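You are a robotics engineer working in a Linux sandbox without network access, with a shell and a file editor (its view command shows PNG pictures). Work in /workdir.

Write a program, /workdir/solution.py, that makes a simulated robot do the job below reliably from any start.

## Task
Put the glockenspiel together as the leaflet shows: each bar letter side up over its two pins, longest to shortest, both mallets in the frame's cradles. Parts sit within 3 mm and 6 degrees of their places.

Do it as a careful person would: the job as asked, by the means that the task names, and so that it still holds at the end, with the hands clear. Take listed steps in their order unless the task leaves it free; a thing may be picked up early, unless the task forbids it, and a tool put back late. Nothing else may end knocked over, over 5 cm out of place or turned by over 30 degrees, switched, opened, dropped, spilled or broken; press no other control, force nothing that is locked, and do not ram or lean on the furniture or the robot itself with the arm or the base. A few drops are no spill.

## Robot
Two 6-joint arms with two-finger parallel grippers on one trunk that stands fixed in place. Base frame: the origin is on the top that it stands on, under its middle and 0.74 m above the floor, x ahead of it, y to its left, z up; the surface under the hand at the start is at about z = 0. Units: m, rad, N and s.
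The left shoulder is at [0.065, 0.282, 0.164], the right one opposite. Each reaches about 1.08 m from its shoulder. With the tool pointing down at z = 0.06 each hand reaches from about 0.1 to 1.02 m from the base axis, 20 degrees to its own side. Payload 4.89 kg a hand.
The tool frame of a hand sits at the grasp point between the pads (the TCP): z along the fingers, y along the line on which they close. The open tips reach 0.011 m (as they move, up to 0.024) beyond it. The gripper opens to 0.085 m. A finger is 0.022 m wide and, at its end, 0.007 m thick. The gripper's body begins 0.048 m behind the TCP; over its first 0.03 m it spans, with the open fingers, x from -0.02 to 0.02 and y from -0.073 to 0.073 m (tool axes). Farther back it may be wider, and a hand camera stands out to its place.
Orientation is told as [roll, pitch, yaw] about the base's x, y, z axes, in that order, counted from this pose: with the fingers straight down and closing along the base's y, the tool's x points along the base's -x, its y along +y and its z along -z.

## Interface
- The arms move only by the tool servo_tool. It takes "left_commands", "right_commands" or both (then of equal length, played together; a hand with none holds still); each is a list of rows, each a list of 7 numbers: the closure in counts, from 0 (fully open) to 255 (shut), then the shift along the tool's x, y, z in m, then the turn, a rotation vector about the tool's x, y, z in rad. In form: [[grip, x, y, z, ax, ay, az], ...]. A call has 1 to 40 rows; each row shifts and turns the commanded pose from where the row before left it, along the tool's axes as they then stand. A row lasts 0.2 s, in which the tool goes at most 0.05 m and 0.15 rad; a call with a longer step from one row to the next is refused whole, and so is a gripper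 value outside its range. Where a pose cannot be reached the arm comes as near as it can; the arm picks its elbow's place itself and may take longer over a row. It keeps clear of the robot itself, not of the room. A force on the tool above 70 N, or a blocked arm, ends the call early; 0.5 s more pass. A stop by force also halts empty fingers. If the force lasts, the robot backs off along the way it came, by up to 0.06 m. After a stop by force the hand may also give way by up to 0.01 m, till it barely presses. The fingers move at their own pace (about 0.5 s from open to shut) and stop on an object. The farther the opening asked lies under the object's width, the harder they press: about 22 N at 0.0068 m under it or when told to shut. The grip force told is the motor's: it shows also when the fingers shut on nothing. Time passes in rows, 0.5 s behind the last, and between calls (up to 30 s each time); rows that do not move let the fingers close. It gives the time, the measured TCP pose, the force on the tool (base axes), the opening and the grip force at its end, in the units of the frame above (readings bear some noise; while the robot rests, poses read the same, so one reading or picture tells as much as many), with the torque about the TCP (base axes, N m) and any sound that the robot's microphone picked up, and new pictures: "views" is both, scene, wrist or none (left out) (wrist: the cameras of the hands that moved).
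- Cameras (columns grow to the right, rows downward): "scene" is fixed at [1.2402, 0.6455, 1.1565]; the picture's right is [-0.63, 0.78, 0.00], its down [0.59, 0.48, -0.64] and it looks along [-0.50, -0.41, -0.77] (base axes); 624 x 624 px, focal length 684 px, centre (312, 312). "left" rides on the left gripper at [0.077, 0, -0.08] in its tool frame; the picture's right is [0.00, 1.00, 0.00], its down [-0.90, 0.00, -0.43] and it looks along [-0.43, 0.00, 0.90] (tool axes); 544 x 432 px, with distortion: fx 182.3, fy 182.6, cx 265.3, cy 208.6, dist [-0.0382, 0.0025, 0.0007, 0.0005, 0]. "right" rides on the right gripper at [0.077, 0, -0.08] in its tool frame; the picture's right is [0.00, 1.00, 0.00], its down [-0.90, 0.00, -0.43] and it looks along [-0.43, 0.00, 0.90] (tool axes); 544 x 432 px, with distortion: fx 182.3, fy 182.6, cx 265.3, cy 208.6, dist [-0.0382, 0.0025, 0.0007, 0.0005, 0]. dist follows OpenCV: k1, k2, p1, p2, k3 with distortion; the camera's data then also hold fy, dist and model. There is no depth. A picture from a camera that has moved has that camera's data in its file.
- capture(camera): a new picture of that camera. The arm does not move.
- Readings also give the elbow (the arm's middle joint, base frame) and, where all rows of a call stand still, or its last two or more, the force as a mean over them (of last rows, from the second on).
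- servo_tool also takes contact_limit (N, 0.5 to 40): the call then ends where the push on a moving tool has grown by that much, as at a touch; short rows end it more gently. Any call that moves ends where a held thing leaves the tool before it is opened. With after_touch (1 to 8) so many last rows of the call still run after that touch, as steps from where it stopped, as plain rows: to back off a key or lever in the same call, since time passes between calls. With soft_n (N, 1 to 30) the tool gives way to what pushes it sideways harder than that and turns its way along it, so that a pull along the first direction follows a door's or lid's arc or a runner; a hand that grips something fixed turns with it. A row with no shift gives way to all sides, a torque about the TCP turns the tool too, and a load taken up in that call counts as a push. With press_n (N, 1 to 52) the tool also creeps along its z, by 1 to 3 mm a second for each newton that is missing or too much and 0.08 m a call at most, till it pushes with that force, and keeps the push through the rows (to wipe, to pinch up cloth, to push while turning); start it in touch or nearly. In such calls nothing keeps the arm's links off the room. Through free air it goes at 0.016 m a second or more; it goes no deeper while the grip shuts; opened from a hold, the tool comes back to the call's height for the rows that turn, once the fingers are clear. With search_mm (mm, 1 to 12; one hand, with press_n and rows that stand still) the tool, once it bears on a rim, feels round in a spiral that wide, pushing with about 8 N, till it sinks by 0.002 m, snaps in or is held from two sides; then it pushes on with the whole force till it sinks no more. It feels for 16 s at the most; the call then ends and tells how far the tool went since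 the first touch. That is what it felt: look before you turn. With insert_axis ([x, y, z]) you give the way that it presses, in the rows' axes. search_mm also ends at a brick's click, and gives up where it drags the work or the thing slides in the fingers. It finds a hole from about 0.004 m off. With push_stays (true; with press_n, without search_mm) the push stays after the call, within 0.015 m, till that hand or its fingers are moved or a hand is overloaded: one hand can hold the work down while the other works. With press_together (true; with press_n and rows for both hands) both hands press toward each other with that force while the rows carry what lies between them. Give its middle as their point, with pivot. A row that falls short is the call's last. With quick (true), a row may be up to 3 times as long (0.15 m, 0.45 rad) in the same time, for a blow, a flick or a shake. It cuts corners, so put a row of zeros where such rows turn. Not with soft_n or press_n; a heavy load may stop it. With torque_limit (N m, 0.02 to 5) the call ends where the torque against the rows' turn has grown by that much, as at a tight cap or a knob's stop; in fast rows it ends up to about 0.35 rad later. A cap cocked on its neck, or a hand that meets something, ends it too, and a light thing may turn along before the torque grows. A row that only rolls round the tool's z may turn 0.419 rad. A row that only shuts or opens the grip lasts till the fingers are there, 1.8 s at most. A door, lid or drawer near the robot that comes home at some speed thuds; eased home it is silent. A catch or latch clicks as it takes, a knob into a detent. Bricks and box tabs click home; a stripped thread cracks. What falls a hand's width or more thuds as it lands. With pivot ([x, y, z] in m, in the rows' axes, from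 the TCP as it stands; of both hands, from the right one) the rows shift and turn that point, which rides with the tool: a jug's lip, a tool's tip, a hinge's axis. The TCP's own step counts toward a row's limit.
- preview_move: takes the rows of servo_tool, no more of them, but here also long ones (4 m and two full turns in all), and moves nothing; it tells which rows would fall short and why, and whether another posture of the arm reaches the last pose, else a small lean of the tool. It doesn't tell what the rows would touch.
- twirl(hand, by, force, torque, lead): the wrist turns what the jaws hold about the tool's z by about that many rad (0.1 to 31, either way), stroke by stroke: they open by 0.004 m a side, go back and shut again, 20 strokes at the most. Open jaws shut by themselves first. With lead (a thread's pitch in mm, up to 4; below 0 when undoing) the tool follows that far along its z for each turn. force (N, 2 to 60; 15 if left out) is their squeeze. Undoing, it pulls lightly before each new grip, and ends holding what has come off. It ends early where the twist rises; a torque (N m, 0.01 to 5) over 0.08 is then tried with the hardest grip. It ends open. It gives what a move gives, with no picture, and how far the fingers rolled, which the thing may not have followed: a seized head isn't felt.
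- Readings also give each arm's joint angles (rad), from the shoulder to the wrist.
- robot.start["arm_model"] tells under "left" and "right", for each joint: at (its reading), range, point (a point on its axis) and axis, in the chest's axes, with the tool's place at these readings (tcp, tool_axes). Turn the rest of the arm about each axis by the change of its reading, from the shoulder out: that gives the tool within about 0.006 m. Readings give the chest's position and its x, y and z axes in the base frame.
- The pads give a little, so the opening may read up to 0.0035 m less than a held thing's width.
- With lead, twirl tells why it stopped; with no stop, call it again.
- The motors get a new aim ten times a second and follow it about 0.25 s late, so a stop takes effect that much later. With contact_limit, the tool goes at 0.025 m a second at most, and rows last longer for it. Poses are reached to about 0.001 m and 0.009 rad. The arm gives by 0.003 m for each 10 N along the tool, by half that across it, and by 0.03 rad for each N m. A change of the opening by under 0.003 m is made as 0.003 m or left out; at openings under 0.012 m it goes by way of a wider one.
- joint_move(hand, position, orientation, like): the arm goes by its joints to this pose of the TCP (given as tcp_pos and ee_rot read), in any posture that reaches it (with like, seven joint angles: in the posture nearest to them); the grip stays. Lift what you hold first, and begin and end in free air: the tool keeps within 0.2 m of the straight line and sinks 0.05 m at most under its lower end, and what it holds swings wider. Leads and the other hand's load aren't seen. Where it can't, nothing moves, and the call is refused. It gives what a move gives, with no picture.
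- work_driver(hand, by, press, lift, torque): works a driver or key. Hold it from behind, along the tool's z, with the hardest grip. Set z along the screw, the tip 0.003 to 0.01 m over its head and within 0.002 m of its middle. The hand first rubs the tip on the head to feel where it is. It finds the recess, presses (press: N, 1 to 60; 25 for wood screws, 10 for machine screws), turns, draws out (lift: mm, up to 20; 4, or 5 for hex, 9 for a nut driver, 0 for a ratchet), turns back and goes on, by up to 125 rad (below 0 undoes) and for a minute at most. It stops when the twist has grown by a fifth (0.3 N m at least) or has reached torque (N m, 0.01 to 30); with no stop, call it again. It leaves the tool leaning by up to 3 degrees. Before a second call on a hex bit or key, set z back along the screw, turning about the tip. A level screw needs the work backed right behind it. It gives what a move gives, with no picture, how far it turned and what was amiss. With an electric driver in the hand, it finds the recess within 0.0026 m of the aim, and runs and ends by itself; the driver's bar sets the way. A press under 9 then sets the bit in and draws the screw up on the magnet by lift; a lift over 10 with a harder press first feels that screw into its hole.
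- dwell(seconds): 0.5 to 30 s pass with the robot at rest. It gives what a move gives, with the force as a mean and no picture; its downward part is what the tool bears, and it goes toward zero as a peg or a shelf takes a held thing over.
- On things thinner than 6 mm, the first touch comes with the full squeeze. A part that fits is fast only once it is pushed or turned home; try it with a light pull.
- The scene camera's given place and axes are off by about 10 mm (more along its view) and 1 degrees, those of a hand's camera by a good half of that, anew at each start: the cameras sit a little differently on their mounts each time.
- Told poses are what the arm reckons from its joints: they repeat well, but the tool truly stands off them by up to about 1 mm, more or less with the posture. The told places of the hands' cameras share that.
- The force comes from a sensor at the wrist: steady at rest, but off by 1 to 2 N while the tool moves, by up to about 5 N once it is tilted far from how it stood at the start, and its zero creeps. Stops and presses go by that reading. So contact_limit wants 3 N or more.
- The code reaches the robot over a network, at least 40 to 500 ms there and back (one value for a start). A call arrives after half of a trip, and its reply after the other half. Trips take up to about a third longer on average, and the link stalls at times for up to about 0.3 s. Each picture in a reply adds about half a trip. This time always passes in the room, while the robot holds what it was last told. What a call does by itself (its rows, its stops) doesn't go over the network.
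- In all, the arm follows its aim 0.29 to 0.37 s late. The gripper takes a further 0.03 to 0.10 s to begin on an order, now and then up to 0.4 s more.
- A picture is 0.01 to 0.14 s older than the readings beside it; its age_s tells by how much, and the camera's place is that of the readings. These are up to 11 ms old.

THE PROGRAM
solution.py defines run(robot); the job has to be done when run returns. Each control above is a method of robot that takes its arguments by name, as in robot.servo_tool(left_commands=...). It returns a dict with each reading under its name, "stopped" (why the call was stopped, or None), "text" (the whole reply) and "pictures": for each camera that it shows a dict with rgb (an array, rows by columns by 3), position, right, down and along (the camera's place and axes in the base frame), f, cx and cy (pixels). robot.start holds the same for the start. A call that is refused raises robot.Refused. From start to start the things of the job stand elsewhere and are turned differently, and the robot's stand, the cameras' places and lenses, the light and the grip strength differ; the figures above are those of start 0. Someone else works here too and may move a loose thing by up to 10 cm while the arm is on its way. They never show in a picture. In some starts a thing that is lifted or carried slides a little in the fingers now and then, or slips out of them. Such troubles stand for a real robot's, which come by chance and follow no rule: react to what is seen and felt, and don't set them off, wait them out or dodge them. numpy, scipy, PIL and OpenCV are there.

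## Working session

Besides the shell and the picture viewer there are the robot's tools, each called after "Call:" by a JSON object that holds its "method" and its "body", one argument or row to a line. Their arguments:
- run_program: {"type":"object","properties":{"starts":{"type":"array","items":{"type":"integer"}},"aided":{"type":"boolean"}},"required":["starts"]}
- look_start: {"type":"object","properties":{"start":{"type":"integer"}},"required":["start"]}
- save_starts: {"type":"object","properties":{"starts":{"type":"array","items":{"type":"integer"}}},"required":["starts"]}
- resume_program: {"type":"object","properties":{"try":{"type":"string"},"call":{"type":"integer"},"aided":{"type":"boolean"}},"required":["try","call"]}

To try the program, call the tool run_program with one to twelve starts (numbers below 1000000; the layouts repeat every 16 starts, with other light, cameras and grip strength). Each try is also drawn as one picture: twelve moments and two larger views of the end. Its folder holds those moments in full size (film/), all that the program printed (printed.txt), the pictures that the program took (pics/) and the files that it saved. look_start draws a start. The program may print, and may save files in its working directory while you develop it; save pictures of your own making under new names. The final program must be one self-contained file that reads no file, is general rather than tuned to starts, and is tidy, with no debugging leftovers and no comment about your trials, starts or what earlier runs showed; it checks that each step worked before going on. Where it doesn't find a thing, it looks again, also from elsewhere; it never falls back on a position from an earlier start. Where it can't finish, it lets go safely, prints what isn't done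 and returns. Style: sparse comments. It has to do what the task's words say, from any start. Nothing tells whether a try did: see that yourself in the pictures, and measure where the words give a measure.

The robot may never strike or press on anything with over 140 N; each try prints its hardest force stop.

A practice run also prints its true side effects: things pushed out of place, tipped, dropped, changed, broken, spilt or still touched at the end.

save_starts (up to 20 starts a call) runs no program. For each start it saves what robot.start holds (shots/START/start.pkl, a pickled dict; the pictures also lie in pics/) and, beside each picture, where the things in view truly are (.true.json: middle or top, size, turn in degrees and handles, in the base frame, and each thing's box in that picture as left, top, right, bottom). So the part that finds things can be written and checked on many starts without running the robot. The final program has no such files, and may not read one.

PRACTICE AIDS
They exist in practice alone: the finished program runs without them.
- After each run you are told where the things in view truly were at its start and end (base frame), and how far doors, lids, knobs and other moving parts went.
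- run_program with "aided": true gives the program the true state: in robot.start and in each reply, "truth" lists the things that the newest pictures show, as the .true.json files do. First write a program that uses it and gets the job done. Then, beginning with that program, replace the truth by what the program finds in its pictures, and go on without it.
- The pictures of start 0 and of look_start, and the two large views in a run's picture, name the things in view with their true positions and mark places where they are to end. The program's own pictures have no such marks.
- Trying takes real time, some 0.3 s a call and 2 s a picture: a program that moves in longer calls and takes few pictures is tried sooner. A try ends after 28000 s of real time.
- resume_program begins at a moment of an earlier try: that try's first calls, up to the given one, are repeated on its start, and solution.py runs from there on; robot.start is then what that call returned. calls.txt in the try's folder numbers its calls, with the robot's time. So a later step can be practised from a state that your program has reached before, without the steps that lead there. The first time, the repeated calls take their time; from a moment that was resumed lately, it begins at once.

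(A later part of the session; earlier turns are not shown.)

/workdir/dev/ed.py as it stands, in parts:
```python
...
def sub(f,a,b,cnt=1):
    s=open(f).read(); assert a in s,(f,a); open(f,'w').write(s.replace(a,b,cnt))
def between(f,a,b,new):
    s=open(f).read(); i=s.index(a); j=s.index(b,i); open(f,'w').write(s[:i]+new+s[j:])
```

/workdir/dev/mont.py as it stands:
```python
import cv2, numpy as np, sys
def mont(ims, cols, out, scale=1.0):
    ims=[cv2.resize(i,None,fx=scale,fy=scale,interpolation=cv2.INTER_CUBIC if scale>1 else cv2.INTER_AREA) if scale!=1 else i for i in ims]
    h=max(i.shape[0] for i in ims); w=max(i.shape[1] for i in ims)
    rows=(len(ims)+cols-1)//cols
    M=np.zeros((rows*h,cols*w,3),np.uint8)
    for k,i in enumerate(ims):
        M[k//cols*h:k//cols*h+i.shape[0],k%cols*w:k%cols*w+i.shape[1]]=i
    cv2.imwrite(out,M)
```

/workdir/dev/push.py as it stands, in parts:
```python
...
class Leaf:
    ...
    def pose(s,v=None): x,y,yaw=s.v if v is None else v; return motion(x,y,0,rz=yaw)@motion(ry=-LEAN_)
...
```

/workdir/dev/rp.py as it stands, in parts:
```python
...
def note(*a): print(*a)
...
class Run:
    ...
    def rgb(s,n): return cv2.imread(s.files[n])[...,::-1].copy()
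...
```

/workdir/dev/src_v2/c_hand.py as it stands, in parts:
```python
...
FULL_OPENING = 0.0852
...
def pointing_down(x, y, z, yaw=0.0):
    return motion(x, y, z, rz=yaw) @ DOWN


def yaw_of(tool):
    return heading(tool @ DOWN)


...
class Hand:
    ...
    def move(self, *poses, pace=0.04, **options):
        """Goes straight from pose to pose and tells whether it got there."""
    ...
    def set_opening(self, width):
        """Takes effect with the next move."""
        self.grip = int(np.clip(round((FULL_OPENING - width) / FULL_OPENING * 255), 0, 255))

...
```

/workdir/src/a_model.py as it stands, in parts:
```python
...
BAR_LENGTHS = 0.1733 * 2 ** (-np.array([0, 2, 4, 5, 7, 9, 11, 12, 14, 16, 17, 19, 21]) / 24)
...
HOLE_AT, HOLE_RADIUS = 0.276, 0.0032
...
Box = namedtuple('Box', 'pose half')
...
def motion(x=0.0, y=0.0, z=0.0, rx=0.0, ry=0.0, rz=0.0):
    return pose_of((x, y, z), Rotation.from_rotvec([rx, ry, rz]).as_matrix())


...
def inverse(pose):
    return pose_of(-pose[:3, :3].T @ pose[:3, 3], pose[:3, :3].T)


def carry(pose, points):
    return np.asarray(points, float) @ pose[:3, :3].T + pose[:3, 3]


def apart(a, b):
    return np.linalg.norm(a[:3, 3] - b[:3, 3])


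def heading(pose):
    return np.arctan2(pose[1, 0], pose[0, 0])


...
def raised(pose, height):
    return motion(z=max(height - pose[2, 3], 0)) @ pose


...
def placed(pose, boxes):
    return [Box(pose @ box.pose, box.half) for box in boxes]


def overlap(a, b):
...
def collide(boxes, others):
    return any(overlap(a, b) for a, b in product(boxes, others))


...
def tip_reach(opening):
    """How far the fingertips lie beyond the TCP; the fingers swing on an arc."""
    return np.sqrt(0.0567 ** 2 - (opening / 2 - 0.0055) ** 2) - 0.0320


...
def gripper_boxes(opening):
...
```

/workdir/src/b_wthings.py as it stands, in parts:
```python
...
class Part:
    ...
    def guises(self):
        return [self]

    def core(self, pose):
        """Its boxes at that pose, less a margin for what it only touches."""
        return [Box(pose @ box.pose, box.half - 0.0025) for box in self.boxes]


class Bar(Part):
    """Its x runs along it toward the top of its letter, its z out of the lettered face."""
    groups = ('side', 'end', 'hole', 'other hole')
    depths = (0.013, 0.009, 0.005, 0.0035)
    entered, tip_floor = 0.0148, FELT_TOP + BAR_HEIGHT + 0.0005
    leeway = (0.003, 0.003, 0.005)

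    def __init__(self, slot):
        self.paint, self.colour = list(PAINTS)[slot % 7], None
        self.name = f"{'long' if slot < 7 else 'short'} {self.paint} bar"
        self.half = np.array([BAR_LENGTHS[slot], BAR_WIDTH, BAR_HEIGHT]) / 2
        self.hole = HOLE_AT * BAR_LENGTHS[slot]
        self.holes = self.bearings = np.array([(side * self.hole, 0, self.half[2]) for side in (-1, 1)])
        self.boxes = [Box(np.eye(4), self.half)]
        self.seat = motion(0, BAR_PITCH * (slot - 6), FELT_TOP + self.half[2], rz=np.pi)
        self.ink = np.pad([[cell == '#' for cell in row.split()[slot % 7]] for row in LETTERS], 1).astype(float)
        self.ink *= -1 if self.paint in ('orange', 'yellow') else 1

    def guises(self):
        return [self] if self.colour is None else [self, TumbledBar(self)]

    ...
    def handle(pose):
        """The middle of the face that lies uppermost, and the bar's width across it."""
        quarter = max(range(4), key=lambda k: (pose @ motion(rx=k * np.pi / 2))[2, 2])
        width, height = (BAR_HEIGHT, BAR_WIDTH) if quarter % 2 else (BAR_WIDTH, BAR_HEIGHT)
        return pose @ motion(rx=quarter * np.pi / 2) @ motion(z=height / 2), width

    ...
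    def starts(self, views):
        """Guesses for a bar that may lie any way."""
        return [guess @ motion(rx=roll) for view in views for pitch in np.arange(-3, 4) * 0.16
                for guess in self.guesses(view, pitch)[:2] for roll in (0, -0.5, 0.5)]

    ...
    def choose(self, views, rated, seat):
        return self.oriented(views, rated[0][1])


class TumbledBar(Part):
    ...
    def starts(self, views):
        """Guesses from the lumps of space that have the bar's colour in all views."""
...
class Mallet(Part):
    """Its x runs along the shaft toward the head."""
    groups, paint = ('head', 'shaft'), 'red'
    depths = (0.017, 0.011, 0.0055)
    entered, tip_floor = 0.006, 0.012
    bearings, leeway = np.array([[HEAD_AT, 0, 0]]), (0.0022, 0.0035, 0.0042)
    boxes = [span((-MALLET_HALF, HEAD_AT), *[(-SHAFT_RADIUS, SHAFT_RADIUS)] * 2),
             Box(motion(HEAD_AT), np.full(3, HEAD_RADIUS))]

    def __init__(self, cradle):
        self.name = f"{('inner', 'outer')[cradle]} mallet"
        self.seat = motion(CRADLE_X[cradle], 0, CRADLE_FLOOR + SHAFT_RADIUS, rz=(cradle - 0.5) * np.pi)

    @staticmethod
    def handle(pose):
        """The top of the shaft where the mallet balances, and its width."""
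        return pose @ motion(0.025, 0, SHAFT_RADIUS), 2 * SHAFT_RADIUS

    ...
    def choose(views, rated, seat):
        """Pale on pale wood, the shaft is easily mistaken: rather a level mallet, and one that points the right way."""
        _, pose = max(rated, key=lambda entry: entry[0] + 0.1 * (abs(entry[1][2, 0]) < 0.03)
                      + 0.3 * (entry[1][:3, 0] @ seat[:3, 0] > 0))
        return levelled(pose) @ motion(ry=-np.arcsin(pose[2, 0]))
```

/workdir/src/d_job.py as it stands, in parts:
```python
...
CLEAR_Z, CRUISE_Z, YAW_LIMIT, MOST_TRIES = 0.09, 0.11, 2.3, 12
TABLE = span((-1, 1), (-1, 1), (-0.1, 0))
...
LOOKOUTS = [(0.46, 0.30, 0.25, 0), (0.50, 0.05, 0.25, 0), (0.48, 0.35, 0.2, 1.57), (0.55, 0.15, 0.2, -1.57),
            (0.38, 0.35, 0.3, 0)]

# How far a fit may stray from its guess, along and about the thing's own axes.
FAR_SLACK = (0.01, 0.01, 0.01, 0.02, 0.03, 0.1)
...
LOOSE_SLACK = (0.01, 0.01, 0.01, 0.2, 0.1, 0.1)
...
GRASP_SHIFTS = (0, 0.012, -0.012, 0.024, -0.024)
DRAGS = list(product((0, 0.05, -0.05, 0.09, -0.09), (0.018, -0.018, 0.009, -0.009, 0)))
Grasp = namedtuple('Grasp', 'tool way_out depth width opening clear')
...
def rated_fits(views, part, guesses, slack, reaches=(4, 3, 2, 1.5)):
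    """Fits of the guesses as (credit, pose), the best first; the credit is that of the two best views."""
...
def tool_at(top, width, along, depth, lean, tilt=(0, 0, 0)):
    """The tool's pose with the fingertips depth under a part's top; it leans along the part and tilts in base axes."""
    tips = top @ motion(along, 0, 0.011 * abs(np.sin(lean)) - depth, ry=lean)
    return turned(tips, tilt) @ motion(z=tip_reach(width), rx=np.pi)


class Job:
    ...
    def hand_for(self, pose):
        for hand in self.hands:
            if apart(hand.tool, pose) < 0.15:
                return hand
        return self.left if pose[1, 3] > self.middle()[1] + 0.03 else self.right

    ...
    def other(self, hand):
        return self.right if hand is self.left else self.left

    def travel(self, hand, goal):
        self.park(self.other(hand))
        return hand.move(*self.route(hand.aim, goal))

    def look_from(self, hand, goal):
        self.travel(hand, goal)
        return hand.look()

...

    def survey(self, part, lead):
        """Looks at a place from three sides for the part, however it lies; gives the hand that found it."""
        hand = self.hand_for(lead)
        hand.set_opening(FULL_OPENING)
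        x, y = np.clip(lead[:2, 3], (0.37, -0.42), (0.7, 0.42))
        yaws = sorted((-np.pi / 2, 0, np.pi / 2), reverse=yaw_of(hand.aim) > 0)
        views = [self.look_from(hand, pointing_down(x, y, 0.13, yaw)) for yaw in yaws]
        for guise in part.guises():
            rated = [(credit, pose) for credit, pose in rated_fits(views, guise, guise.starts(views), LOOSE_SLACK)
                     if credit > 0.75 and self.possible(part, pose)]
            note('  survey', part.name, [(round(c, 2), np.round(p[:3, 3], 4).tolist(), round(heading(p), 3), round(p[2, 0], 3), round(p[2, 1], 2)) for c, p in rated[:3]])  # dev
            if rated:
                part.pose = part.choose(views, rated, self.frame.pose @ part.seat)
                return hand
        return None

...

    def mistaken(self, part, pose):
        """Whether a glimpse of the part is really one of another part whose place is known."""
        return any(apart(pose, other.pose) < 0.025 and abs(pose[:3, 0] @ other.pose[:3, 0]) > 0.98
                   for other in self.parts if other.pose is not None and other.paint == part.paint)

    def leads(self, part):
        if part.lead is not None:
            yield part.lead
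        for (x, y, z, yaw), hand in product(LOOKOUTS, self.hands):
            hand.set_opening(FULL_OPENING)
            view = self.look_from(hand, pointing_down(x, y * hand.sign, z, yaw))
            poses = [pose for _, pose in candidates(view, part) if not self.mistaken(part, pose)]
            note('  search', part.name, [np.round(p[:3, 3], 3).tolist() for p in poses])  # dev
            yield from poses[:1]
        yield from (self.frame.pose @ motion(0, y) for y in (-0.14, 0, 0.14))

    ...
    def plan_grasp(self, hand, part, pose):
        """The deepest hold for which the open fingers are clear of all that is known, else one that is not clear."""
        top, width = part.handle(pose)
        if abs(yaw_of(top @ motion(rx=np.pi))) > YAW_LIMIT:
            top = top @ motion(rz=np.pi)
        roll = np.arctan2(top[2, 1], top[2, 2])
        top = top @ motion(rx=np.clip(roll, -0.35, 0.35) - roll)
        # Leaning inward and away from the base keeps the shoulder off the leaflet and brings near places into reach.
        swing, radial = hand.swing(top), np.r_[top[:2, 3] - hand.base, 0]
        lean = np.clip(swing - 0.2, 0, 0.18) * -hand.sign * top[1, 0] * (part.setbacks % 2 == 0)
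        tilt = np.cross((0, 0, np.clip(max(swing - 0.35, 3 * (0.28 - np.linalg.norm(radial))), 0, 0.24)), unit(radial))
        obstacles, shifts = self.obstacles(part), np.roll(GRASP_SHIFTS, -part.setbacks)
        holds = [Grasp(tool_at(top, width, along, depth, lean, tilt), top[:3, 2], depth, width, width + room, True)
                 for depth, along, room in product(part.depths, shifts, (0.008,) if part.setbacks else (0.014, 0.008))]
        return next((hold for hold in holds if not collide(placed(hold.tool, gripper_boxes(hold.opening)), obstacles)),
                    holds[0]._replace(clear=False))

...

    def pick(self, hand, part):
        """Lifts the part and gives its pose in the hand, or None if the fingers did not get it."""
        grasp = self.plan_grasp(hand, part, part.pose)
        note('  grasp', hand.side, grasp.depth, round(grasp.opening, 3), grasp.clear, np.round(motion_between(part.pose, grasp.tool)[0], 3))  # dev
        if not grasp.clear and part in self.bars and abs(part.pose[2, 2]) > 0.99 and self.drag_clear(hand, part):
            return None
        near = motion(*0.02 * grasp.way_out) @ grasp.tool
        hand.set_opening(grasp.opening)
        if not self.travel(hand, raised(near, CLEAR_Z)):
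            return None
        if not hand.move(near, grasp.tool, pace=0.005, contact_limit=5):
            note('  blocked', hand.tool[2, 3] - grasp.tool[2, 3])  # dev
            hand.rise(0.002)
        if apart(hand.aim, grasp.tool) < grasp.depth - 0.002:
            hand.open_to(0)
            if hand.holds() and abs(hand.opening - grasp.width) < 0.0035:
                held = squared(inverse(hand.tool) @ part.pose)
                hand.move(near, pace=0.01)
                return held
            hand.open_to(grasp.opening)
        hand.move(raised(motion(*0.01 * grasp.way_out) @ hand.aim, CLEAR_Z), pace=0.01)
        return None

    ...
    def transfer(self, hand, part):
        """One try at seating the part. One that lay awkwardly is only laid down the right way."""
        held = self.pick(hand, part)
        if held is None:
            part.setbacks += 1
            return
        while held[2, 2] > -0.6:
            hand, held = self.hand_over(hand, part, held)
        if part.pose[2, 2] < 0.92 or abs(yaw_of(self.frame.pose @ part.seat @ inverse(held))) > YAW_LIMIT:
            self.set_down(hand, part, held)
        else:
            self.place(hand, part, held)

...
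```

```bash
cd /workdir; cat build.py; for f in dev/ed.py dev/rec.py dev/drops.py dev/res.py dev/sv.py dev/sumr.py dev/drs.py dev/last.py; do echo "=== $f"; cat $f; done; ls runs 2>/dev/null | tail -30; ls
```

```text
import sys, glob
src = ''.join(open(f).read() for f in sorted(glob.glob('src/*.py')))
if 'final' in sys.argv:
    src = ''.join(l for l in src.splitlines(True) if not l.rstrip().endswith('# dev'))
else:
    for extra in sys.argv[1:]:
        src += open(extra).read()
    src += open('dev/rec.py').read()
compile(src, 'solution.py', 'exec')
open('solution.py', 'w').write(src)
print(len(src.splitlines()), 'lines')
=== dev/ed.py
T='src/b_wthings.py'; J='src/d_job.py'; H='src/c_hand.py'; V='src/b_vision.py'; M='src/a_model.py'
def sub(f,a,b,cnt=1):
    s=open(f).read(); assert a in s,(f,a); open(f,'w').write(s.replace(a,b,cnt))
def between(f,a,b,new):
    s=open(f).read(); i=s.index(a); j=s.index(b,i); open(f,'w').write(s[:i]+new+s[j:])
=== dev/rec.py


# ---- development recorder
import pickle as _pk, time as _time, traceback as _tb
np.set_printoptions(suppress=True, linewidth=200)
_REC = {'looks': [], 'calls': [], 'n': 0}
def note(*a):
    with open('notes.txt', 'a') as f:
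        print(f"[{_REC['n']}]", *[str(x).replace('np.float64','') for x in a], file=f)
_look = Hand.look
def _rec_look(self):
    v = _look(self)
    _REC['looks'].append(dict(n=_REC['n'], side=self.side, pic=_REC['pic'], tool=v.tool, mount=self.mount, opening=self.opening))
    return v
Hand.look = _rec_look
class _Robot:
    def __init__(self, robot):
        self._r, self.start, self.Refused = robot, robot.start, robot.Refused
    def __getattr__(self, name):
        def call(**kw):
            r = getattr(self._r, name)(**kw)
            _REC['n'] += 1
            if name == 'capture':
                _REC['pic'] = {k: v for k, v in r['pictures'][kw['camera']].items() if k != 'rgb'}
            _REC['calls'].append(dict(n=_REC['n'], name=name, kw=kw, r={k: v for k, v in r.items() if k != 'pictures'}))
            if r.get('stopped'):
                note('   STOP', r['stopped'])
            for line in r['text'].splitlines():
                if any(w in line.lower() for w in ('sound', 'heard', 'thud')):
                    note('   TEXT', line)
            return r
        return call
_run = run
def run(robot):
    t0 = _time.process_time()
    try:
        _run(_Robot(robot))
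    except Exception:
        print(_tb.format_exc())
    print('cpu', round(_time.process_time() - t0, 1))
    _pk.dump(_REC, open('log.pkl', 'wb'))
=== dev/drops.py


# ---- forced drops: one for most parts; the run ends at the first part that is not recovered
_DROP = dict(rng=None, armed=False)
_play = Hand.play
def _drop_play(self, steps, **options):
    rng = _DROP['rng']
    steps = list(steps)
    if self.holds() and not options and len(steps) > 8 and _DROP['armed']:
        _DROP['armed'] = False
        k = int(rng.integers(len(steps) // 3, len(steps) - 2))
        wide = int(np.clip(round((FULL_OPENING - self.opening - 0.008) / FULL_OPENING * 255), 0, 255))
        rows = [[255 if i < k else wide, *map(float, s)] for i, s in enumerate(steps[:k + 3])]
        rows += [[wide, 0, 0, 0, 0, 0, 0]] * 2 + [[255, 0, 0, 0, 0, 0, 0]] * 2
        reply = self.robot.servo_tool(**{f'{self.side}_commands': rows[:40]}, views='none')
        self.read(reply)
        note('  FORCED', k, len(steps), np.round(self.tool[:3, 3], 3), self.opening)
        return False
    return _play(self, steps, **options)
Hand.play = _drop_play
_install = Job.install
def _drop_install(self, part):
    if _DROP['rng'] is None:
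        _DROP['rng'] = np.random.default_rng(int(self.left.robot.start['pictures']['scene']['rgb'].sum()))
    _DROP['armed'] = _DROP['rng'].random() < 0.6
    _install(self, part)
    if part not in self.home:
        raise Unfinished('gave up ' + part.name)
Job.install = _drop_install
=== dev/res.py
"""python dev/res.py RUN:START CALL PART [PART...] : builds a solution that installs those parts from that moment."""
import sys,subprocess; sys.path.insert(0,'dev')
from rp import *
R=Run(sys.argv[1]); n=int(sys.argv[2]); names=sys.argv[3:]
mounts={l['side']:l['mount'].tolist() for l in R.rec['looks']}
told={}
for l in R.rec['looks']:
    told.setdefault(l['side'],l['mount'].tolist())
first={}; last={}
for c in R.rec['calls']:
    for t in c['r'].get('truth',[]):
        first.setdefault(t['name'],t)
        if c['n']<=n+8: last[t['name']]=t
src={b.name:(first[b.name[:-3]+'tone bar']['centre'],np.radians(first[b.name[:-3]+'tone bar']['yaw']+90)) for b in map(Bar,range(13))}
f=last['glockenspiel frame']; fp=motion(*f['centre'][:2],rz=np.radians(f['yaw']-90))@motion(-0.037)
state={}
for b in map(Bar,range(13)):
    t=last[b.name[:-3]+'tone bar']; c=np.array(t['centre'])
    state[b.name]='home' if np.linalg.norm(c-(fp@b.seat)[:3,3])<0.004 else 'source' if np.linalg.norm(c-src[b.name][0])<0.003 else 'stray'
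r=next(R.calls[m]['r'] for m in range(n,0,-1) if 'left_tcp_pos' in R.calls[m]['r'])
read={k:v for k,v in r.items() if k.endswith(('tcp_pos','ee_rot','gripper_width'))}
open('dev/_res.py','w').write(f'''

_MOUNT={mounts}
_TOLD={told}
_SRC={ {k:(v[0],float(v[1])) for k,v in src.items()} }
_STATE={state}
_READ={read}
def _init(self, robot, side):
    self.robot, self.side, self.sign = robot, side, 1 if side == 'left' else -1
    self.base = np.array([0.06, 0.42 * self.sign])
    self.read(_READ)
    self.aim, self.grip = self.tool, 0
    self.told_mount, self.mount = np.array(_TOLD[side]), np.array(_MOUNT[side])
Hand.__init__ = _init
def _do(self):
    self.frame.pose = np.array({fp.tolist()})
    for bar in self.bars:
        bar.source = motion(*_SRC[bar.name][0], rz=_SRC[bar.name][1])
        if _STATE[bar.name] == 'home':
            self.home.append(bar)
        if _STATE[bar.name] == 'source':
            bar.pose = bar.lead = bar.source
    for sign in (1, -1):
        self.boards += board_under([turned_like(b.source, motion(rz=-np.pi / 2)) for b in self.bars if b.source[1, 3] * sign > 0])
    lead = min(self.hands, key=lambda h: h.tool[2, 3]).tool
    self.set_frame(self.frame.pose)
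    self.find_frame()
    for name in {names}:
        part = next(p for p in self.parts if name in p.name)
        part.pose, part.lead = None, lead
        self.install(part)
Job.do = _do
''')
print(state); print(subprocess.run('python build.py dev/_res.py',shell=True,capture_output=True,text=True).stdout)
=== dev/sv.py
"""Replays recorded surveys of bars against the truth."""
import sys; sys.path.insert(0,'dev')
from rp import *
import re, builtins
from multiprocessing import Pool
note=lambda *a:None
names=[Bar(k).name for k in range(13)]
def cases(k):
    R=Run(k); N=open(R.dir+'/notes.txt').read().splitlines(); seen=set(); out=[]; cur=None; gl={}
    for l in N:
        n=int(l.split(']')[0][1:]) if l[0]=='[' else 0
        m=re.match(r'\[(\d+)\] ((?:long|short|inner|outer) \w+ \w*)',l)
        if m: cur=m[2]
        if ' glance ' in l and float(l.split()[2])>0.9: gl.setdefault(cur,n)
        m=re.match(r'\[(\d+)\]   survey (\w+ \w+ bar)',l)
        if m and n not in seen and m[2] in gl and n<900:
            seen.add(n); ns=[q for q in R.looks if q<=n][-3:]
            T={t['name']:t for q in ns for t in R.calls[q]['r']['truth']}
            t=T.get(m[2][:-3]+'tone bar'); key=(m[2],str(t and t['centre']),tuple(np.round(R.looks[n]['tool'][:2,3]/0.03)))
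            if key not in seen: seen.add(key); out.append((k,ns,m[2],gl[m[2]],T))
    return out
def tpose(t): return motion(*t['centre'],rz=np.radians(t['yaw']+90))
def work(c):
    k,ns,name,g,T=c; R=Run(k); views=[R.view(n) for n in ns]; bar=Bar(names.index(name)); key=name[:-3]+'tone bar'
    t0=[t for t in R.calls[g]['r']['truth'] if t['name']==key][0]; bar.colour=vivid(bar.colours(R.view(g),tpose(t0)))
    solid=[TABLE]+[b for n,t in T.items() if 'tone' in n and n!=key and t['tilt']<3 for b in Bar(names.index(n.replace('tone ',''))).core(tpose(t))]
    if 'glockenspiel frame' in T:
        f=T['glockenspiel frame']; solid+=placed(motion(*f['centre'][:2],rz=np.radians(f['yaw']-90))@motion(-0.037),Frame().wood)
    t=T.get(key); off=round(np.linalg.norm(np.array(t['centre'][:2])-views[0].tool[:2,3]),2) if t else 9; res=[]
    for guise in bar.guises():
        r=[(c,p) for c,p in rated_fits(views,guise,guise.starts(views),LOOSE_SLACK) if not collide(bar.core(p),solid)]
        res.append((round(r[0][0],2),int(1000*np.linalg.norm(r[0][1][:3,3]-t['centre'])) if t else 999,int(np.degrees(np.arccos(abs(r[0][1][2,2]))))) if r else (0,0,0))
    return k,ns[-1],name,off,t and t['tilt'],res
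if __name__=='__main__':
    C=sum((cases(k) for k in sys.argv[1:]),[]); print(len(C))
    with Pool(2) as P: O=P.map(work,C,1)
    pickle.dump(O,open('/tmp/sv.pkl','wb'))
    for k,n,name,off,tilt,res in O:
        (c1,e1,_),(c2,e2,_)=res
        if c1>0.9 and e1<4: continue
        if off>0.2 and max(c1,c2)<0.65: continue
        if off>0.08 and max(c1,c2)<0.65 and tilt in(0,180): continue
        print(k,n,name,off,tilt,[tuple(map(float,r)) for r in res],'FALSE' if (c1>0.65 and e1>12) or (c2>0.65 and e2>12) else '')
=== dev/sumr.py
"""Short account of runs: oddities in the notes, and what was printed."""
import sys,glob,re
for d in sorted(sum((glob.glob('runs/%03d_start*'%int(k)) if ':' not in k else glob.glob('runs/%03d_start%s'%(int(k.split(':')[0]),k.split(':')[1])) for k in sys.argv[1:]),[]),key=lambda d:(d[5:8],int(d.split('start')[1]))):
    N=open(d+'/notes.txt').read().splitlines(); odd=[]; cur=''
    for l in N:
        m=re.match(r'\[(\d+)\] ((?:long|short|inner|outer) \w+)',l)
        if m: cur=m[2]; continue
        n=l.split(']')[0][1:]; b=l.split('] ',1)[1].strip(); w=b.split()
        if w[0] in('LOST','SHORT','blocked','search','TEXT','FORCED') or (w[0]=='touch' and 'mallet' not in cur) or (w[0]=='survey' and 'mallet' not in cur) or (w[0] in('glance','held') and float(w[1])<0.8): odd.append(f'{n}:{cur}:{b[:70]}')
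        if w[0]=='STOP' and 'changed by as much' not in b and 'left the tool' not in b: odd.append(f'{n}:{b[:120]}')
    print(d[5:],'|',' '.join(open(d+'/printed.txt').read().split())[-300:],'| mount',[l.split('] ')[2].split()[:2] for l in N if 'mount' in l])
    for o in odd[:14]: print('     ',o)
=== dev/drs.py
"""Each forced or natural drop: where the part came to lie and how it ended."""
import sys; sys.path.insert(0,'dev')
from rp import *
import re
for k in sys.argv[1:]:
  for d in sorted(glob.glob('runs/%03d_start%s'%(int(k.split(':')[0]),(k.split(':')+['*'])[1]))):
    R=Run(d[5:8]+':'+d.split('start')[1]); N=open(d+'/notes.txt').read().splitlines(); cur=''; print(d)
    for i,l in enumerate(N):
        m=re.match(r'\[(\d+)\] ((?:long|short|inner|outer) \w+)',l)
        if m: cur=m[2]; continue
        if 'LOST' in l:
            n=int(l.split(']')[0][1:]); name=cur if 'mallet' not in cur else 'mallet'
            tr=None
            for c in range(n,n+12):
                if c in R.calls and R.calls[c]['name']=='capture':
                    tr=[(t['centre'],t['yaw'],t['tilt']) for t in R.calls[c]['r'].get('truth',[]) if name in t['name']]
                    if tr: break
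            rest=[]
            for l2 in N[i+1:]:
                if re.match(r'\[(\d+)\] ((?:long|short|inner|outer) \w+)',l2) or 'LOST' in l2 or 'inspect' in l2: break
                w=l2.split('] ',1)[1].split()[0]
                if w in('survey','search','blocked','held','touch','drag','handover'): rest.append(w[:2]+('0' if l2.endswith('[]') else ''))
            print(' ',n,cur,l.split('[')[-1],tr,' '.join(rest)[:70])
=== dev/last.py
import sys; sys.path.insert(0,'dev')
from rp import *
import re
ims=[]
for k in sys.argv[1:]:
    R=Run(k); N=open(R.dir+'/notes.txt').read().splitlines()
    n=int([l for l in N if 'LOST' in l][-1].split(']')[0][1:]); ns=[m for m in R.looks if m>n][:3]
    ims.append(np.hstack([R.rgb(m)[20:300,40:500,::-1] for m in ns]))
cv2.imwrite('v/a.png',np.vstack(ims))
014_start12
015_start12
015_start3
015_start4
015_start9
016_start32
016_start33
016_start34
016_start37
016_start38
016_start39
016_start40
016_start42
016_start43
016_start45
016_start46
016_start47
017_start48
017_start49
017_start50
017_start51
018_start51
019_start50
020_start50
021_start52
021_start53
021_start54
021_start55
021_start56
021_start57
build.py
dev
pics
runs
shots
solution.py
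src
start0
v
```

```bash
cd /workdir; cp -r src dev/src_v3; cat dev/rp.py; python - <<'E'
import sys; sys.path.insert(0,'dev')
from ed import *
between(J,"    def survey(self, part, lead):","    def mistaken(",'''    def survey(self, part, lead, yaws=(-1.57, 0, 1.57)):
        """Looks at a place from several sides for the part, however it lies; gives the hand that found it."""
        hand = self.hand_for(lead)
        hand.set_opening(FULL_OPENING)
        x, y = np.clip(lead[:2, 3], (0.37, -0.42), (0.7, 0.42))
        views = [self.look_from(hand, pointing_down(x, y, 0.13, yaw))
                 for yaw in sorted(yaws, reverse=yaw_of(hand.aim) > 0)]
        hints = []
        for guise in part.guises():
            rated = [(credit, pose) for credit, pose in rated_fits(views, guise, guise.starts(views), LOOSE_SLACK)
                     if credit > 0.6 and self.possible(part, pose)]
            note('  survey', part.name, [(round(c, 2), np.round(p[:3, 3], 4).tolist(), round(heading(p), 3), round(p[2, 0], 3), round(p[2, 1], 2)) for c, p in rated[:3]])  # dev
            sure = [(credit, pose) for credit, pose in rated if credit > part.convincing]
            if sure:
                part.pose = part.choose(views, sure, self.frame.pose @ part.seat)
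                return hand
            hints += rated
        if hints and yaws != SECOND_YAWS:
            return self.survey(part, max(hints, key=lambda entry: entry[0])[1], SECOND_YAWS)
        return None

    def possible(self, part, pose):
        """False where the part would be inside the table, the frame or another part."""
        others = [box for other in self.parts if other.pose is not None for box in other.core(other.pose)]
        return not collide(part.core(pose), [TABLE] + placed(self.frame.pose, self.frame.wood) + others)

''')
sub(J,"            (0.38, 0.35, 0.3, 0)]\n","            (0.38, 0.35, 0.3, 0)]\nSECOND_YAWS = (-2.2, -0.75, 0.75, 2.2)\n")
sub(T,"    leeway = (0.003, 0.003, 0.005)\n","    convincing, leeway = 0.85, (0.003, 0.003, 0.005)\n")
sub(T,"    entered, tip_floor = 0.006, 0.012\n","    convincing, entered, tip_floor = 0.75, 0.006, 0.012\n")
E
for k in 53 55 56; do echo == $k; grep -n -A14 LOST runs/021_start$k/notes.txt | tail -16 | cut -c1-220; done; python dev/drs.py 21
```

```text
import sys,pickle,json,time,glob,os; sys.path.insert(0,'dev')
def note(*a): print(*a)
exec(''.join(open(f).read() for f in sorted(glob.glob('src/*.py'))))
from mont import mont
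np.set_printoptions(suppress=True, linewidth=200)
class Run:
    def __init__(s,k):
        s.dir=glob.glob('runs/%03d_start%s'%(int(str(k).split(':')[0]),(str(k).split(':')+['*'])[1]))[0]; s.rec=pickle.load(open(s.dir+'/log.pkl','rb'))
        s.looks={l['n']:l for l in s.rec['looks']}; s.calls={c['n']:c for c in s.rec['calls']}
        s.files=dict(zip(s.looks,sorted((f for f in glob.glob(s.dir+'/pics/*.png') if '/000_' not in f),key=lambda f:int(os.path.basename(f).split('_')[0]))))
    def rgb(s,n): return cv2.imread(s.files[n])[...,::-1].copy()
    def view(s,n,mount=None):
        l=s.looks[n]; return View(dict(l['pic'],rgb=s.rgb(n)),l['tool'],l['mount'] if mount is None else mount,l['opening'])
def draw(v,items=(),k=3,crop=None,gamma=1.0):
    im=cv2.resize((255*(np.clip(v.rgb[...,::-1],0,255)/255)**gamma).astype(np.uint8),None,fx=k,fy=k,interpolation=cv2.INTER_CUBIC)
    P=lambda p:tuple(int(round(x)) for x in (p+0.5)*k-0.5)
    for thing,pose,*hid in items:
        e=find_edges(v,thing,pose,1.5,*hid); m=misfit(e,pose)
        for p,q,f,d in zip(v.project(carry(pose,e.points)),e.pixels,e.found,m):
            cv2.circle(im,P(p),1,(0,255,0) if f and abs(d)<0.8 else (255,0,255),-1)
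    if crop: im=im[crop[1]*k:crop[3]*k,crop[0]*k:crop[2]*k]
    return im
== 53
11:[28]   LOST 0.0 [ 0.4037 -0.1569  0.11  ]
12-[34]   survey long red bar []
13-[34]   survey long red bar [((0.79), [0.371, -0.3082, 0.0221], (1.574), (0.12), (0.72)), ((0.79), [0.3711, -0.3082, 0.0225], (1.573), (0.123), (0.72)), ((0.78), [0.371, -0.3082, 0.0224], (1.574), (0.124), (0.72))]
14-[34]     letter [0.17 0.24 0.   0.  ]
15-[34]   astray? [[26.49, 66.45, -7.23], [-4.8, 34.79, -4.94]] [-1.835  1.711 -0.861]
16-[34]   astray? [[26.49, 66.45, -7.23], [-4.8, 34.79, -4.94]] [-1.835  1.711 -0.861]
17-[34]   grasp right 0.005 0.02 True 0.0
18-[35]    SHORT [ 1.2  3.2 -9.8  1.1  1.9 -0.1] [ 0.35  -0.314  0.09 ]
19-[37]   glance 0.2 [ 0.7 -1.9  0.4 -9.3 35.6 12.8]
20-[39] frame [([0.4064, 0.0234, -0.0004], (-0.015), [{'felt': (405, 416), 'pin': (137, 192), 'cradle': (168, 174)}]), ([0.4064, 0.0064, 0.0047], (-0.015), [{'felt': (312, 416), 'pin': (21, 200), 'cradle': (0, 172)}]), (
21-[45]   survey long red bar []
22-[45]   survey long red bar [((0.79), [0.4033, -0.2095, 0.0091], (-3.115), (-0.009), (0.92))]
23-[45]     letter [0.06 0.   0.   0.  ]
24-[45]   astray? [[31.75, 17.38, -8.13], [-31.99, 16.06, -7.96]] [-0.047  1.713 -2.597]
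25-[45]   astray? [[31.75, 17.38, -8.13], [-31.99, 16.06, -7.96]] [-0.047  1.713 -2.597]
== 55
--
94:[135]   LOST 0.0 [0.4089 0.0546 0.1101]
95-[141]   survey long blue bar [((0.75), [0.5291, -0.2225, 0.0172], (1.723), (0.156), (-0.04))]
96-[141]     letter [0.39 0.51 0.   0.  ]
97-[141]   astray? [[-18.24, 96.84, -4.91], [-43.78, 121.11, -7.21]] [-0.097  0.151  1.603]
98-[141]   astray? [[-18.24, 96.84, -4.91], [-43.78, 121.11, -7.21]] [-0.097  0.151  1.603]
99-[141]   grasp right 0.013 0.036 True -0.024
100-[147]   held 0.59 [  -4.5    0.1    1.8   -0.6 -186.1    4.5]
101-[147]   refit [ 0.  -0.1  0.2 -0.1 -0.7 -0.4] [{'felt': (138, 203), 'pin': (97, 135), 'cradle': (2, 7)}]
102-[149]   held 0.55 [  1.5   0.3   1.8  -0.3 -16.9   5. ]
103-[149]   refit [-0.1  0.1  0.4 -0.1 -1.   0.7] [{'felt': (114, 197), 'pin': (90, 137), 'cradle': (10, 25)}]
104-[151]    STOP stopped in row 6 (right hand): the force on the tool changed by as much as was asked; the commanded pose now lies on the row's line, as far along as the tool got
105-[151]   touch 14.1
106-[155]   glance 0.62 [-1.5  0.8  2.1 -0.2 -4.1  3.5]
107-[157] frame [([0.3975, 0.1208, -0.0005], (0.112), [{'felt': (182, 290), 'pin': (122, 172), 'cradle': (133, 174)}]), ([0.3929, 0.1515, -0.01], (0.113), [{'felt': (166, 286), 'pin': (37, 120), 'cradle': (2, 174)}]), ([
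108-[163]   survey long blue bar []
== 56
--
30:[54]   LOST 0.0 [0.4199 0.2589 0.1097]
31-[60]   survey long orange bar [((1.0), [0.4256, 0.3102, 0.0205], (0.075), (0.114), (-0.01)), ((1.0), [0.4256, 0.3102, 0.0206], (0.075), (0.114), (-0.02)), ((1.0), [0.4256, 0.3102, 0.0205], (0.075), (0.114), (-0.0))]
32-[60]     letter [0.77 0.9  0.   0.  ]
33-[60]   astray? [[-2.87, -138.99, -4.36], [-3.12, -137.21, -6.43]] [0.006 0.115 0.059]
34-[60]   astray? [[-2.87, -138.99, -4.36], [-3.12, -137.21, -6.43]] [0.006 0.115 0.059]
35-[60]   grasp left 0.013 0.036 False 0.0
36-[60]   drag 0 0.018 0 0
37-[63]    SHORT [-0.1  0.3  5.4  1.1 -3.5  2.1] [0.427 0.292 0.044]
38-[66]   glance 0.27 [ 0.9 -0.8  2.6 -0.4 42.5  1.1]
39-[69] frame [([0.4205, 0.0454, -0.0009], (0.014), [{'felt': (321, 389), 'pin': (151, 204), 'cradle': (143, 168)}]), ([0.4202, 0.0697, -0.0086], (0.015), [{'felt': (307, 386), 'pin': (34, 192), 'cradle': (1, 165)}]), ([
40-[76]   survey long orange bar [((1.0), [0.4258, 0.2929, 0.0098], (3.121), (-0.043), (-0.32)), ((1.0), [0.4258, 0.2929, 0.0098], (3.121), (-0.043), (-0.32)), ((1.0), [0.4258, 0.2929, 0.0097], (3.121), (-0.043), (-0.32)
41-[76]     letter [0.85 0.77 0.   0.  ]
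42-[76]   astray? [[-2.83, -131.62, -7.19], [-2.87, -132.66, -7.96]] [-0.329  0.048 -0.027]
43-[76]   astray? [[-2.83, -131.62, -7.19], [-2.87, -132.66, -7.96]] [-0.329  0.048 -0.027]
44-[76]   grasp left 0.013 0.03 False 0.012
runs/021_start52
  43 long orange 0.4051 0.0381 0.1107] [([0.413, 0.161, 0.048], 91.0, 0)] su he
  113 long blue  0.4328 -0.0251  0.1095] [([0.465, -0.132, 0.011], 91.0, 0)] su he
  139 long purple 0.4573 0.3915 0.1104] [([0.451, 0.443, 0.017], 161.0, 12)] su he
  165 short red  0.4007 -0.1428  0.1106] [([0.4, -0.156, 0.02], 116.0, 14)] su he to he
  195 short orange 0.4002 0.326  0.1094] [([0.403, 0.4, 0.003], -96.0, 180)] su ha ha su he
  267 short green 0.4012 0.3587 0.1109] [([0.402, 0.394, 0.003], 96.0, 0)] su he
  292 short teal 0.3957 0.2637 0.1107] [([0.444, 0.375, 0.003], -86.0, 180)] su ha ha su he
runs/021_start53
  28 long red  0.4037 -0.1569  0.11  ] [([0.414, -0.208, 0.008], -88.0, 150)] su0 su su0 su su0 su su0 su bl su0 su su0 su0 se0 se0 se su0 su bl su0
runs/021_start54
  28 long red  0.4153 -0.1092  0.0888] [([0.418, -0.176, 0.011], -93.0, 180)] su ha ha su he
  85 long orange  0.4142 -0.0792  0.0893] [([0.424, -0.035, 0.048], 86.0, 0)] su he
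  215 short yellow 0.437  0.1266 0.1109] [([0.536, 0.035, 0.029], 96.0, 28)] su0 su0 se su0 su0 se su0 su0 se0 se0 se0 se0 se0 se su0 su0 se su0 su
runs/021_start55
  28 long red  0.4238 -0.1831  0.11  ] [([0.425, -0.198, 0.023], 169.0, 0)] su he
  69 long yellow  0.5132 -0.1362  0.1098] [([0.529, -0.144, 0.022], 126.0, 20)] su he
  110 long teal  0.4013 -0.0147  0.1095] [([0.4, -0.124, 0.011], 96.0, 0)] su he
  135 long blue 0.4089 0.0546 0.1101] [([0.442, -0.11, 0.008], -91.0, 150)] su he he to su0 su0 se su0 su0 se su0 su0 se su0 su0 se su bl su0 su b
runs/021_start56
  28 long red  0.4227 -0.1342  0.0894] [([0.439, -0.204, 0.011], 85.0, 0)] su he
  54 long orange 0.4199 0.2589 0.1097] [([0.426, 0.31, 0.02], 94.0, 7)] su dr su bl su bl su bl su bl su bl su bl su bl su bl su bl su bl su
runs/021_start57
  28 long red  0.3969 -0.0997  0.1101] [([0.396, -0.151, 0.003], 85.0, 0)] su dr su he
  68 long orange 0.3968 0.0933 0.1102] [([0.4, 0.204, 0.056], 177.0, 90)] su0 su0 se su0 su ha su0 su0 se su0 su0 se0 se0 se su0 su0 se0 se su0 
  260 long orange  0.397  -0.2565  0.0578] [([0.397, -0.267, 0.023], -180.0, 0)] su he
  315 long teal  0.3956 -0.193   0.1093] [([0.406, -0.209, 0.018], 147.0, 12)] su he
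  340 long blue  0.4324 -0.1851  0.1099] [([0.435, -0.21, 0.019], 124.0, 12)] su he
  366 long purple 0.399  0.189  0.1102] [([0.412, 0.33, 0.003], 119.0, 0)] su he
  392 short red  0.3956 -0.1928  0.1094] [([0.396, -0.217, 0.02], 133.0, 12)] su he
  448 short green 0.3981 0.3913 0.1105] [([0.396, 0.42, 0.022], 174.0, 12)] su he
  473 short teal 0.4355 0.3702 0.1095] [([0.46, 0.383, 0.013], -176.0, 12)] su he
  517 inner mallet 0.5046 0.0554 0.111 ] [([0.557, 0.07, 0.029], -138.0, 114), ([0.348, 0.433, 0.025], -105.0, 14)] su he to su
  561 outer mallet 0.4365 0.2977 0.1101] [([0.486, 0.073, 0.032], -95.0, 105), ([0.426, 0.301, 0.046], 99.0, 15)] su he to su
```

```bash
cd /workdir; python - <<'E'
import sys; sys.path.insert(0,'dev')
from rp import *
ims=[]
for k,n in (('21:56',76),('21:53',34),('21:55',141)):
    R=Run(k); ns=[m for m in R.looks if m<=n][-3:]
    ims.append(np.hstack([R.rgb(m)[20:300,40:500,::-1] for m in ns]))
cv2.imwrite('v/a.png',np.vstack(ims))
E
sed -n 44,60p runs/021_start56/notes.txt | cut -c1-150
```

```text
[76]   grasp left 0.013 0.03 False 0.012
[78]    STOP stopped in row 10 (left hand): the force on the tool changed by as much as was asked; the commanded pose now lies on the row's line, as f
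[78]   blocked 0.028980974091861463
[82]   glance 0.99 [-0.1 -0.1 -0.7  0.7  0.8  0.6]
[85] frame [([0.4204, 0.0454, -0.0008], (0.015), [{'felt': (315, 388), 'pin': (151, 204), 'cradle': (145, 168)}]), ([0.42, 0.0671, -0.0078], (0.015), 
[92]   survey long orange bar [((0.99), [0.4258, 0.2929, 0.0096], (3.123), (-0.046), (-0.32)), ((0.99), [0.4258, 0.2929, 0.0096], (3.123), (-0.047), (
[92]     letter [0.86 0.73 0.   0.  ]
[92]   astray? [[-3.0, -131.63, -7.19], [-3.05, -132.65, -8.03]] [-0.33   0.052 -0.026]
[92]   astray? [[-3.0, -131.63, -7.19], [-3.05, -132.65, -8.03]] [-0.33   0.052 -0.026]
[92]   grasp left 0.013 0.03 False -0.012
[94]    STOP stopped in row 10 (left hand): the force on the tool changed by as much as was asked; the commanded pose now lies on the row's line, as f
[94]   blocked 0.031197965083322052
[98]   glance 1.0 [-0.1 -0.3  0.1  1.5 -7.6 -0.3]
[101] frame [([0.4206, 0.045, -0.0008], (0.015), [{'felt': (322, 390), 'pin': (137, 204), 'cradle': (139, 168)}]), ([0.4203, 0.0659, -0.0075], (0.015)
[108]   survey long orange bar [((0.99), [0.426, 0.2935, 0.0096], (3.12), (-0.04), (-0.32)), ((0.99), [0.426, 0.2933, 0.0096], (3.124), (-0.042), (-0.
[108]     letter [0.87 0.74 0.   0.  ]
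[108]   astray? [[-2.98, -131.92, -7.24], [-3.02, -133.02, -7.98]] [-0.323  0.046 -0.03 ]
```

View /workdir/v/a.png

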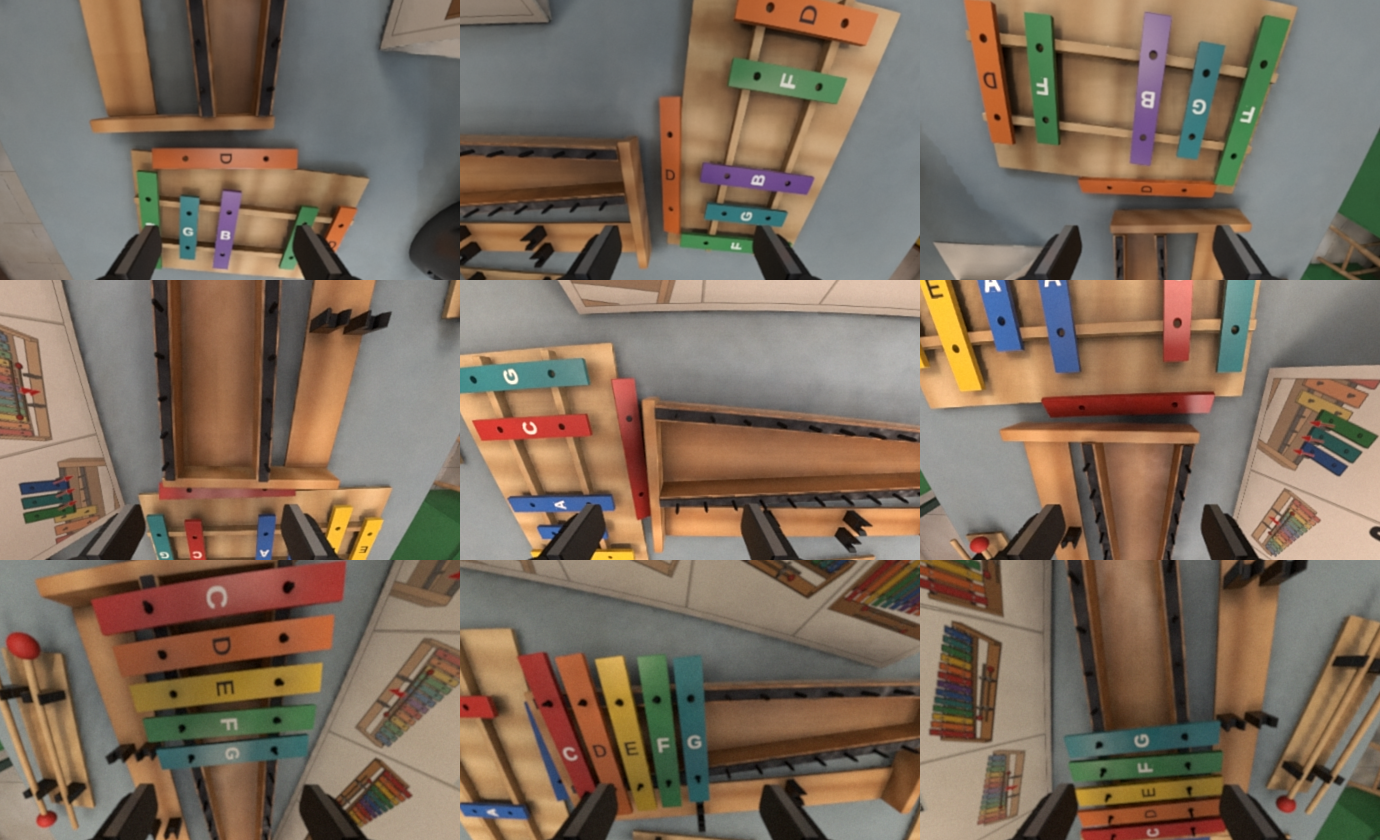

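```bash
cd /workdir; python - <<'E'
import sys; sys.path.insert(0,'dev')
from rp import *
R=Run('16:32')
for n in range(20,48):
    c=R.calls[n]; r=c['r']
    if c['name']!='capture':
        print(n,[ (s,np.round(r[s+'_tcp_pos'],3).tolist(),r[s+'_force'],r[s+'_ft_torque'],r[s+'_gripper_width'],r[s+'_finger_force']) for s in ('left','right') if s+'_commands' in c['kw']])
E
```

```text
20 [('right', [0.501, 0.03, 0.22], [0.3, -0.2, 1.0], [0.05, 0.02, 0.03], 0.0853, 0.0)]
22 [('right', [0.452, -0.263, 0.084], [0.4, 0.0, 0.6], [0.01, 0.07, 0.03], 0.0364, 0.0)]
24 [('right', [0.451, -0.263, 0.06], [0.7, 0.2, 0.0], [-0.01, 0.09, 0.03], 0.0364, 0.0)]
25 [('right', [0.452, -0.263, 0.036], [0.1, 0.4, 0.8], [-0.04, 0.02, 0.02], 0.0364, 0.1)]
26 [('right', [0.452, -0.263, 0.036], [0.1, 0.6, 1.0], [-0.04, 0.01, 0.04], 0.0216, 42.5)]
27 [('right', [0.452, -0.263, 0.056], [0.9, -0.8, -0.8], [0.11, 0.12, 0.01], 0.0216, 43.1)]
28 [('right', [0.428, -0.088, 0.088], [0.8, 0.5, -0.2], [-0.04, 0.1, 0.04], 0.0216, 43.0)]
30 [('right', [0.429, -0.086, 0.088], [0.4, 0.6, 0.0], [-0.03, 0.05, 0.03], 0.0216, 43.0)]
31 [('right', [0.429, -0.088, 0.073], [0.8, 0.0, -1.0], [0.02, 0.1, 0.03], 0.0216, 42.9)]
32 [('right', [0.429, -0.087, 0.073], [0.5, -0.9, -0.1], [0.14, 0.07, 0.03], 0.0245, 0.0)]
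33 [('right', [0.429, -0.087, 0.09], [0.4, -0.6, -0.4], [0.11, 0.08, 0.02], 0.0245, 0.1)]
34 [('right', [0.428, -0.087, 0.11], [0.4, 0.1, -0.3], [-0.01, 0.07, 0.0], 0.0364, 0.0)]
36 [('right', [0.481, -0.319, 0.501], [0.2, 0.3, -0.1], [-0.04, 0.01, 0.02], 0.0364, 0.1)]
37 [('left', [0.442, 0.463, 0.086], [0.1, 0.7, 0.2], [-0.1, 0.0, 0.01], 0.036, 0.1)]
39 [('left', [0.444, 0.462, 0.064], [0.1, 0.8, 0.3], [-0.11, 0.0, 0.02], 0.036, 0.0)]
40 [('left', [0.443, 0.463, 0.039], [0.1, 0.4, 0.1], [-0.06, -0.01, 0.01], 0.036, 0.0)]
41 [('left', [0.443, 0.463, 0.039], [0.4, 0.3, 0.1], [-0.02, 0.02, 0.01], 0.0223, 43.2)]
42 [('left', [0.443, 0.462, 0.058], [0.3, 0.7, -1.4], [-0.09, 0.05, 0.0], 0.0223, 42.6)]
43 [('left', [0.423, -0.058, 0.09], [0.4, -0.2, -0.4], [0.02, 0.06, 0.0], 0.0223, 42.8)]
45 [('left', [0.422, -0.058, 0.089], [0.2, -0.3, -0.4], [0.03, 0.02, -0.02], 0.0223, 42.2)]
46 [('left', [0.424, -0.057, 0.075], [0.0, 0.2, -0.3], [-0.04, 0.0, 0.0], 0.0223, 43.5)]
47 [('left', [0.424, -0.057, 0.075], [0.2, 0.2, -0.1], [-0.04, 0.01, -0.01], 0.0259, 0.0)]
```

```bash
cd /workdir; python - <<'E'
import sys; sys.path.insert(0,'dev')
from ed import *
between(J,"        obstacles, shifts = self.obstacles(part), np.roll","    def pick(",'''        rooms = (0.008,) if part.setbacks else (0.014, 0.008)
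        holds = [Grasp(tool_at(top, width, along, depth, lean, tilt), top[:3, 2], depth, width, width + room, True)
                 for shifts in (GRASP_SHIFTS, part.far_shifts)
                 for depth, along, room in product(part.depths, np.roll(shifts, -part.setbacks), rooms)]
        obstacles = [box for box in self.obstacles(part) if overlap(box, Box(top, np.array([0.12, 0.1, 0.15])))]
        return next((hold for hold in holds if not collide(placed(hold.tool, gripper_boxes(hold.opening)), obstacles)),
                    holds[0]._replace(clear=False))

    def drag_clear(self, hand, bar):
        """Slides a bar that lies too close to something into the open, under the shut fingertips."""
        obstacles = self.obstacles(bar)
        in_the_way = [box for box in obstacles if not collide(bar.core(bar.pose), [box])]
        top, _ = bar.handle(bar.pose)
        for x, y in np.roll(DRAGS, -bar.setbacks, 0):
            shift = motion(*motion(rz=heading(top))[:3, :2] @ (x, y))
            if collide(bar.core(shift @ bar.pose), in_the_way) or not self.plan_grasp(hand, bar, shift @ bar.pose).clear:
                continue
            for turn, aside in product((0, np.pi / 2), (0, 0.005, -0.005)):
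                yaw = (heading(top) + turn + np.pi / 2) % np.pi - np.pi / 2
                start = pointing_down(*carry(top, (0, aside, 0)) + (0, 0, tip_reach(0)), yaw)
                shut = placed(motion(z=0.005) @ start, gripper_boxes(0))
                if not collide(shut + placed(shift, shut), obstacles):
                    note('  drag', x, y, turn, aside)  # dev
                    hand.set_opening(0)
                    self.travel(hand, raised(start, CLEAR_Z))
                    hand.move(motion(z=-0.004) @ start, pace=0.004, contact_limit=4)
                    if apart(hand.tool, start) < 0.009:
                        hand.move(shift @ hand.aim, pace=0.004, press_n=7)
                    hand.move(raised(hand.aim, CLEAR_Z), pace=0.01)
                    return True
        return False

''')
sub(J,"abs(part.pose[2, 2]) > 0.99 and self.drag_clear","abs(part.pose[2, 2]) > 0.8 and self.drag_clear")
sub(J,"        if part.pose[2, 2] < 0.92 or abs(yaw_of(self.frame.pose @ part.seat @ inverse(held))) > YAW_LIMIT:\n",
"""        twisted = abs(yaw_of(self.frame.pose @ part.seat @ inverse(held))) > YAW_LIMIT
        if twisted or part.pose[2, 2] < 0.92 or abs((inverse(held @ part.handle(np.eye(4))[0]))[0, 3]) > 0.04:
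""")
sub(T,"        self.hole = HOLE_AT * BAR_LENGTHS[slot]\n","        self.far_shifts = np.array([0.6, -0.6, 0.8, -0.8, 1, -1]) * (self.half[0] - 0.009)\n        self.hole = HOLE_AT * BAR_LENGTHS[slot]\n")
sub(T,"    depths = (0.017, 0.011, 0.0055)\n","    depths, far_shifts = (0.017, 0.011, 0.0055), (0.036, -0.036, -0.05)\n")
between(J,"        if part.lead is not None:\n            yield part.lead","        for (x, y, z, yaw), hand in product(LOOKOUTS","""        if part.lead is not None:
            yield from (motion(x, y) @ part.lead for x, y in ((0, 0), (0, 0.09), (0, -0.09), (0.09, 0)))
""")
E
python dev/res.py 21:56 54 "long orange"
```

```text
{'long red bar': 'home', 'long orange bar': 'stray', 'long yellow bar': 'source', 'long green bar': 'stray', 'long teal bar': 'source', 'long blue bar': 'source', 'long purple bar': 'source', 'short red bar': 'source', 'short orange bar': 'source', 'short yellow bar': 'source', 'short green bar': 'source', 'short teal bar': 'source', 'short blue bar': 'source'}
1351 lines
```

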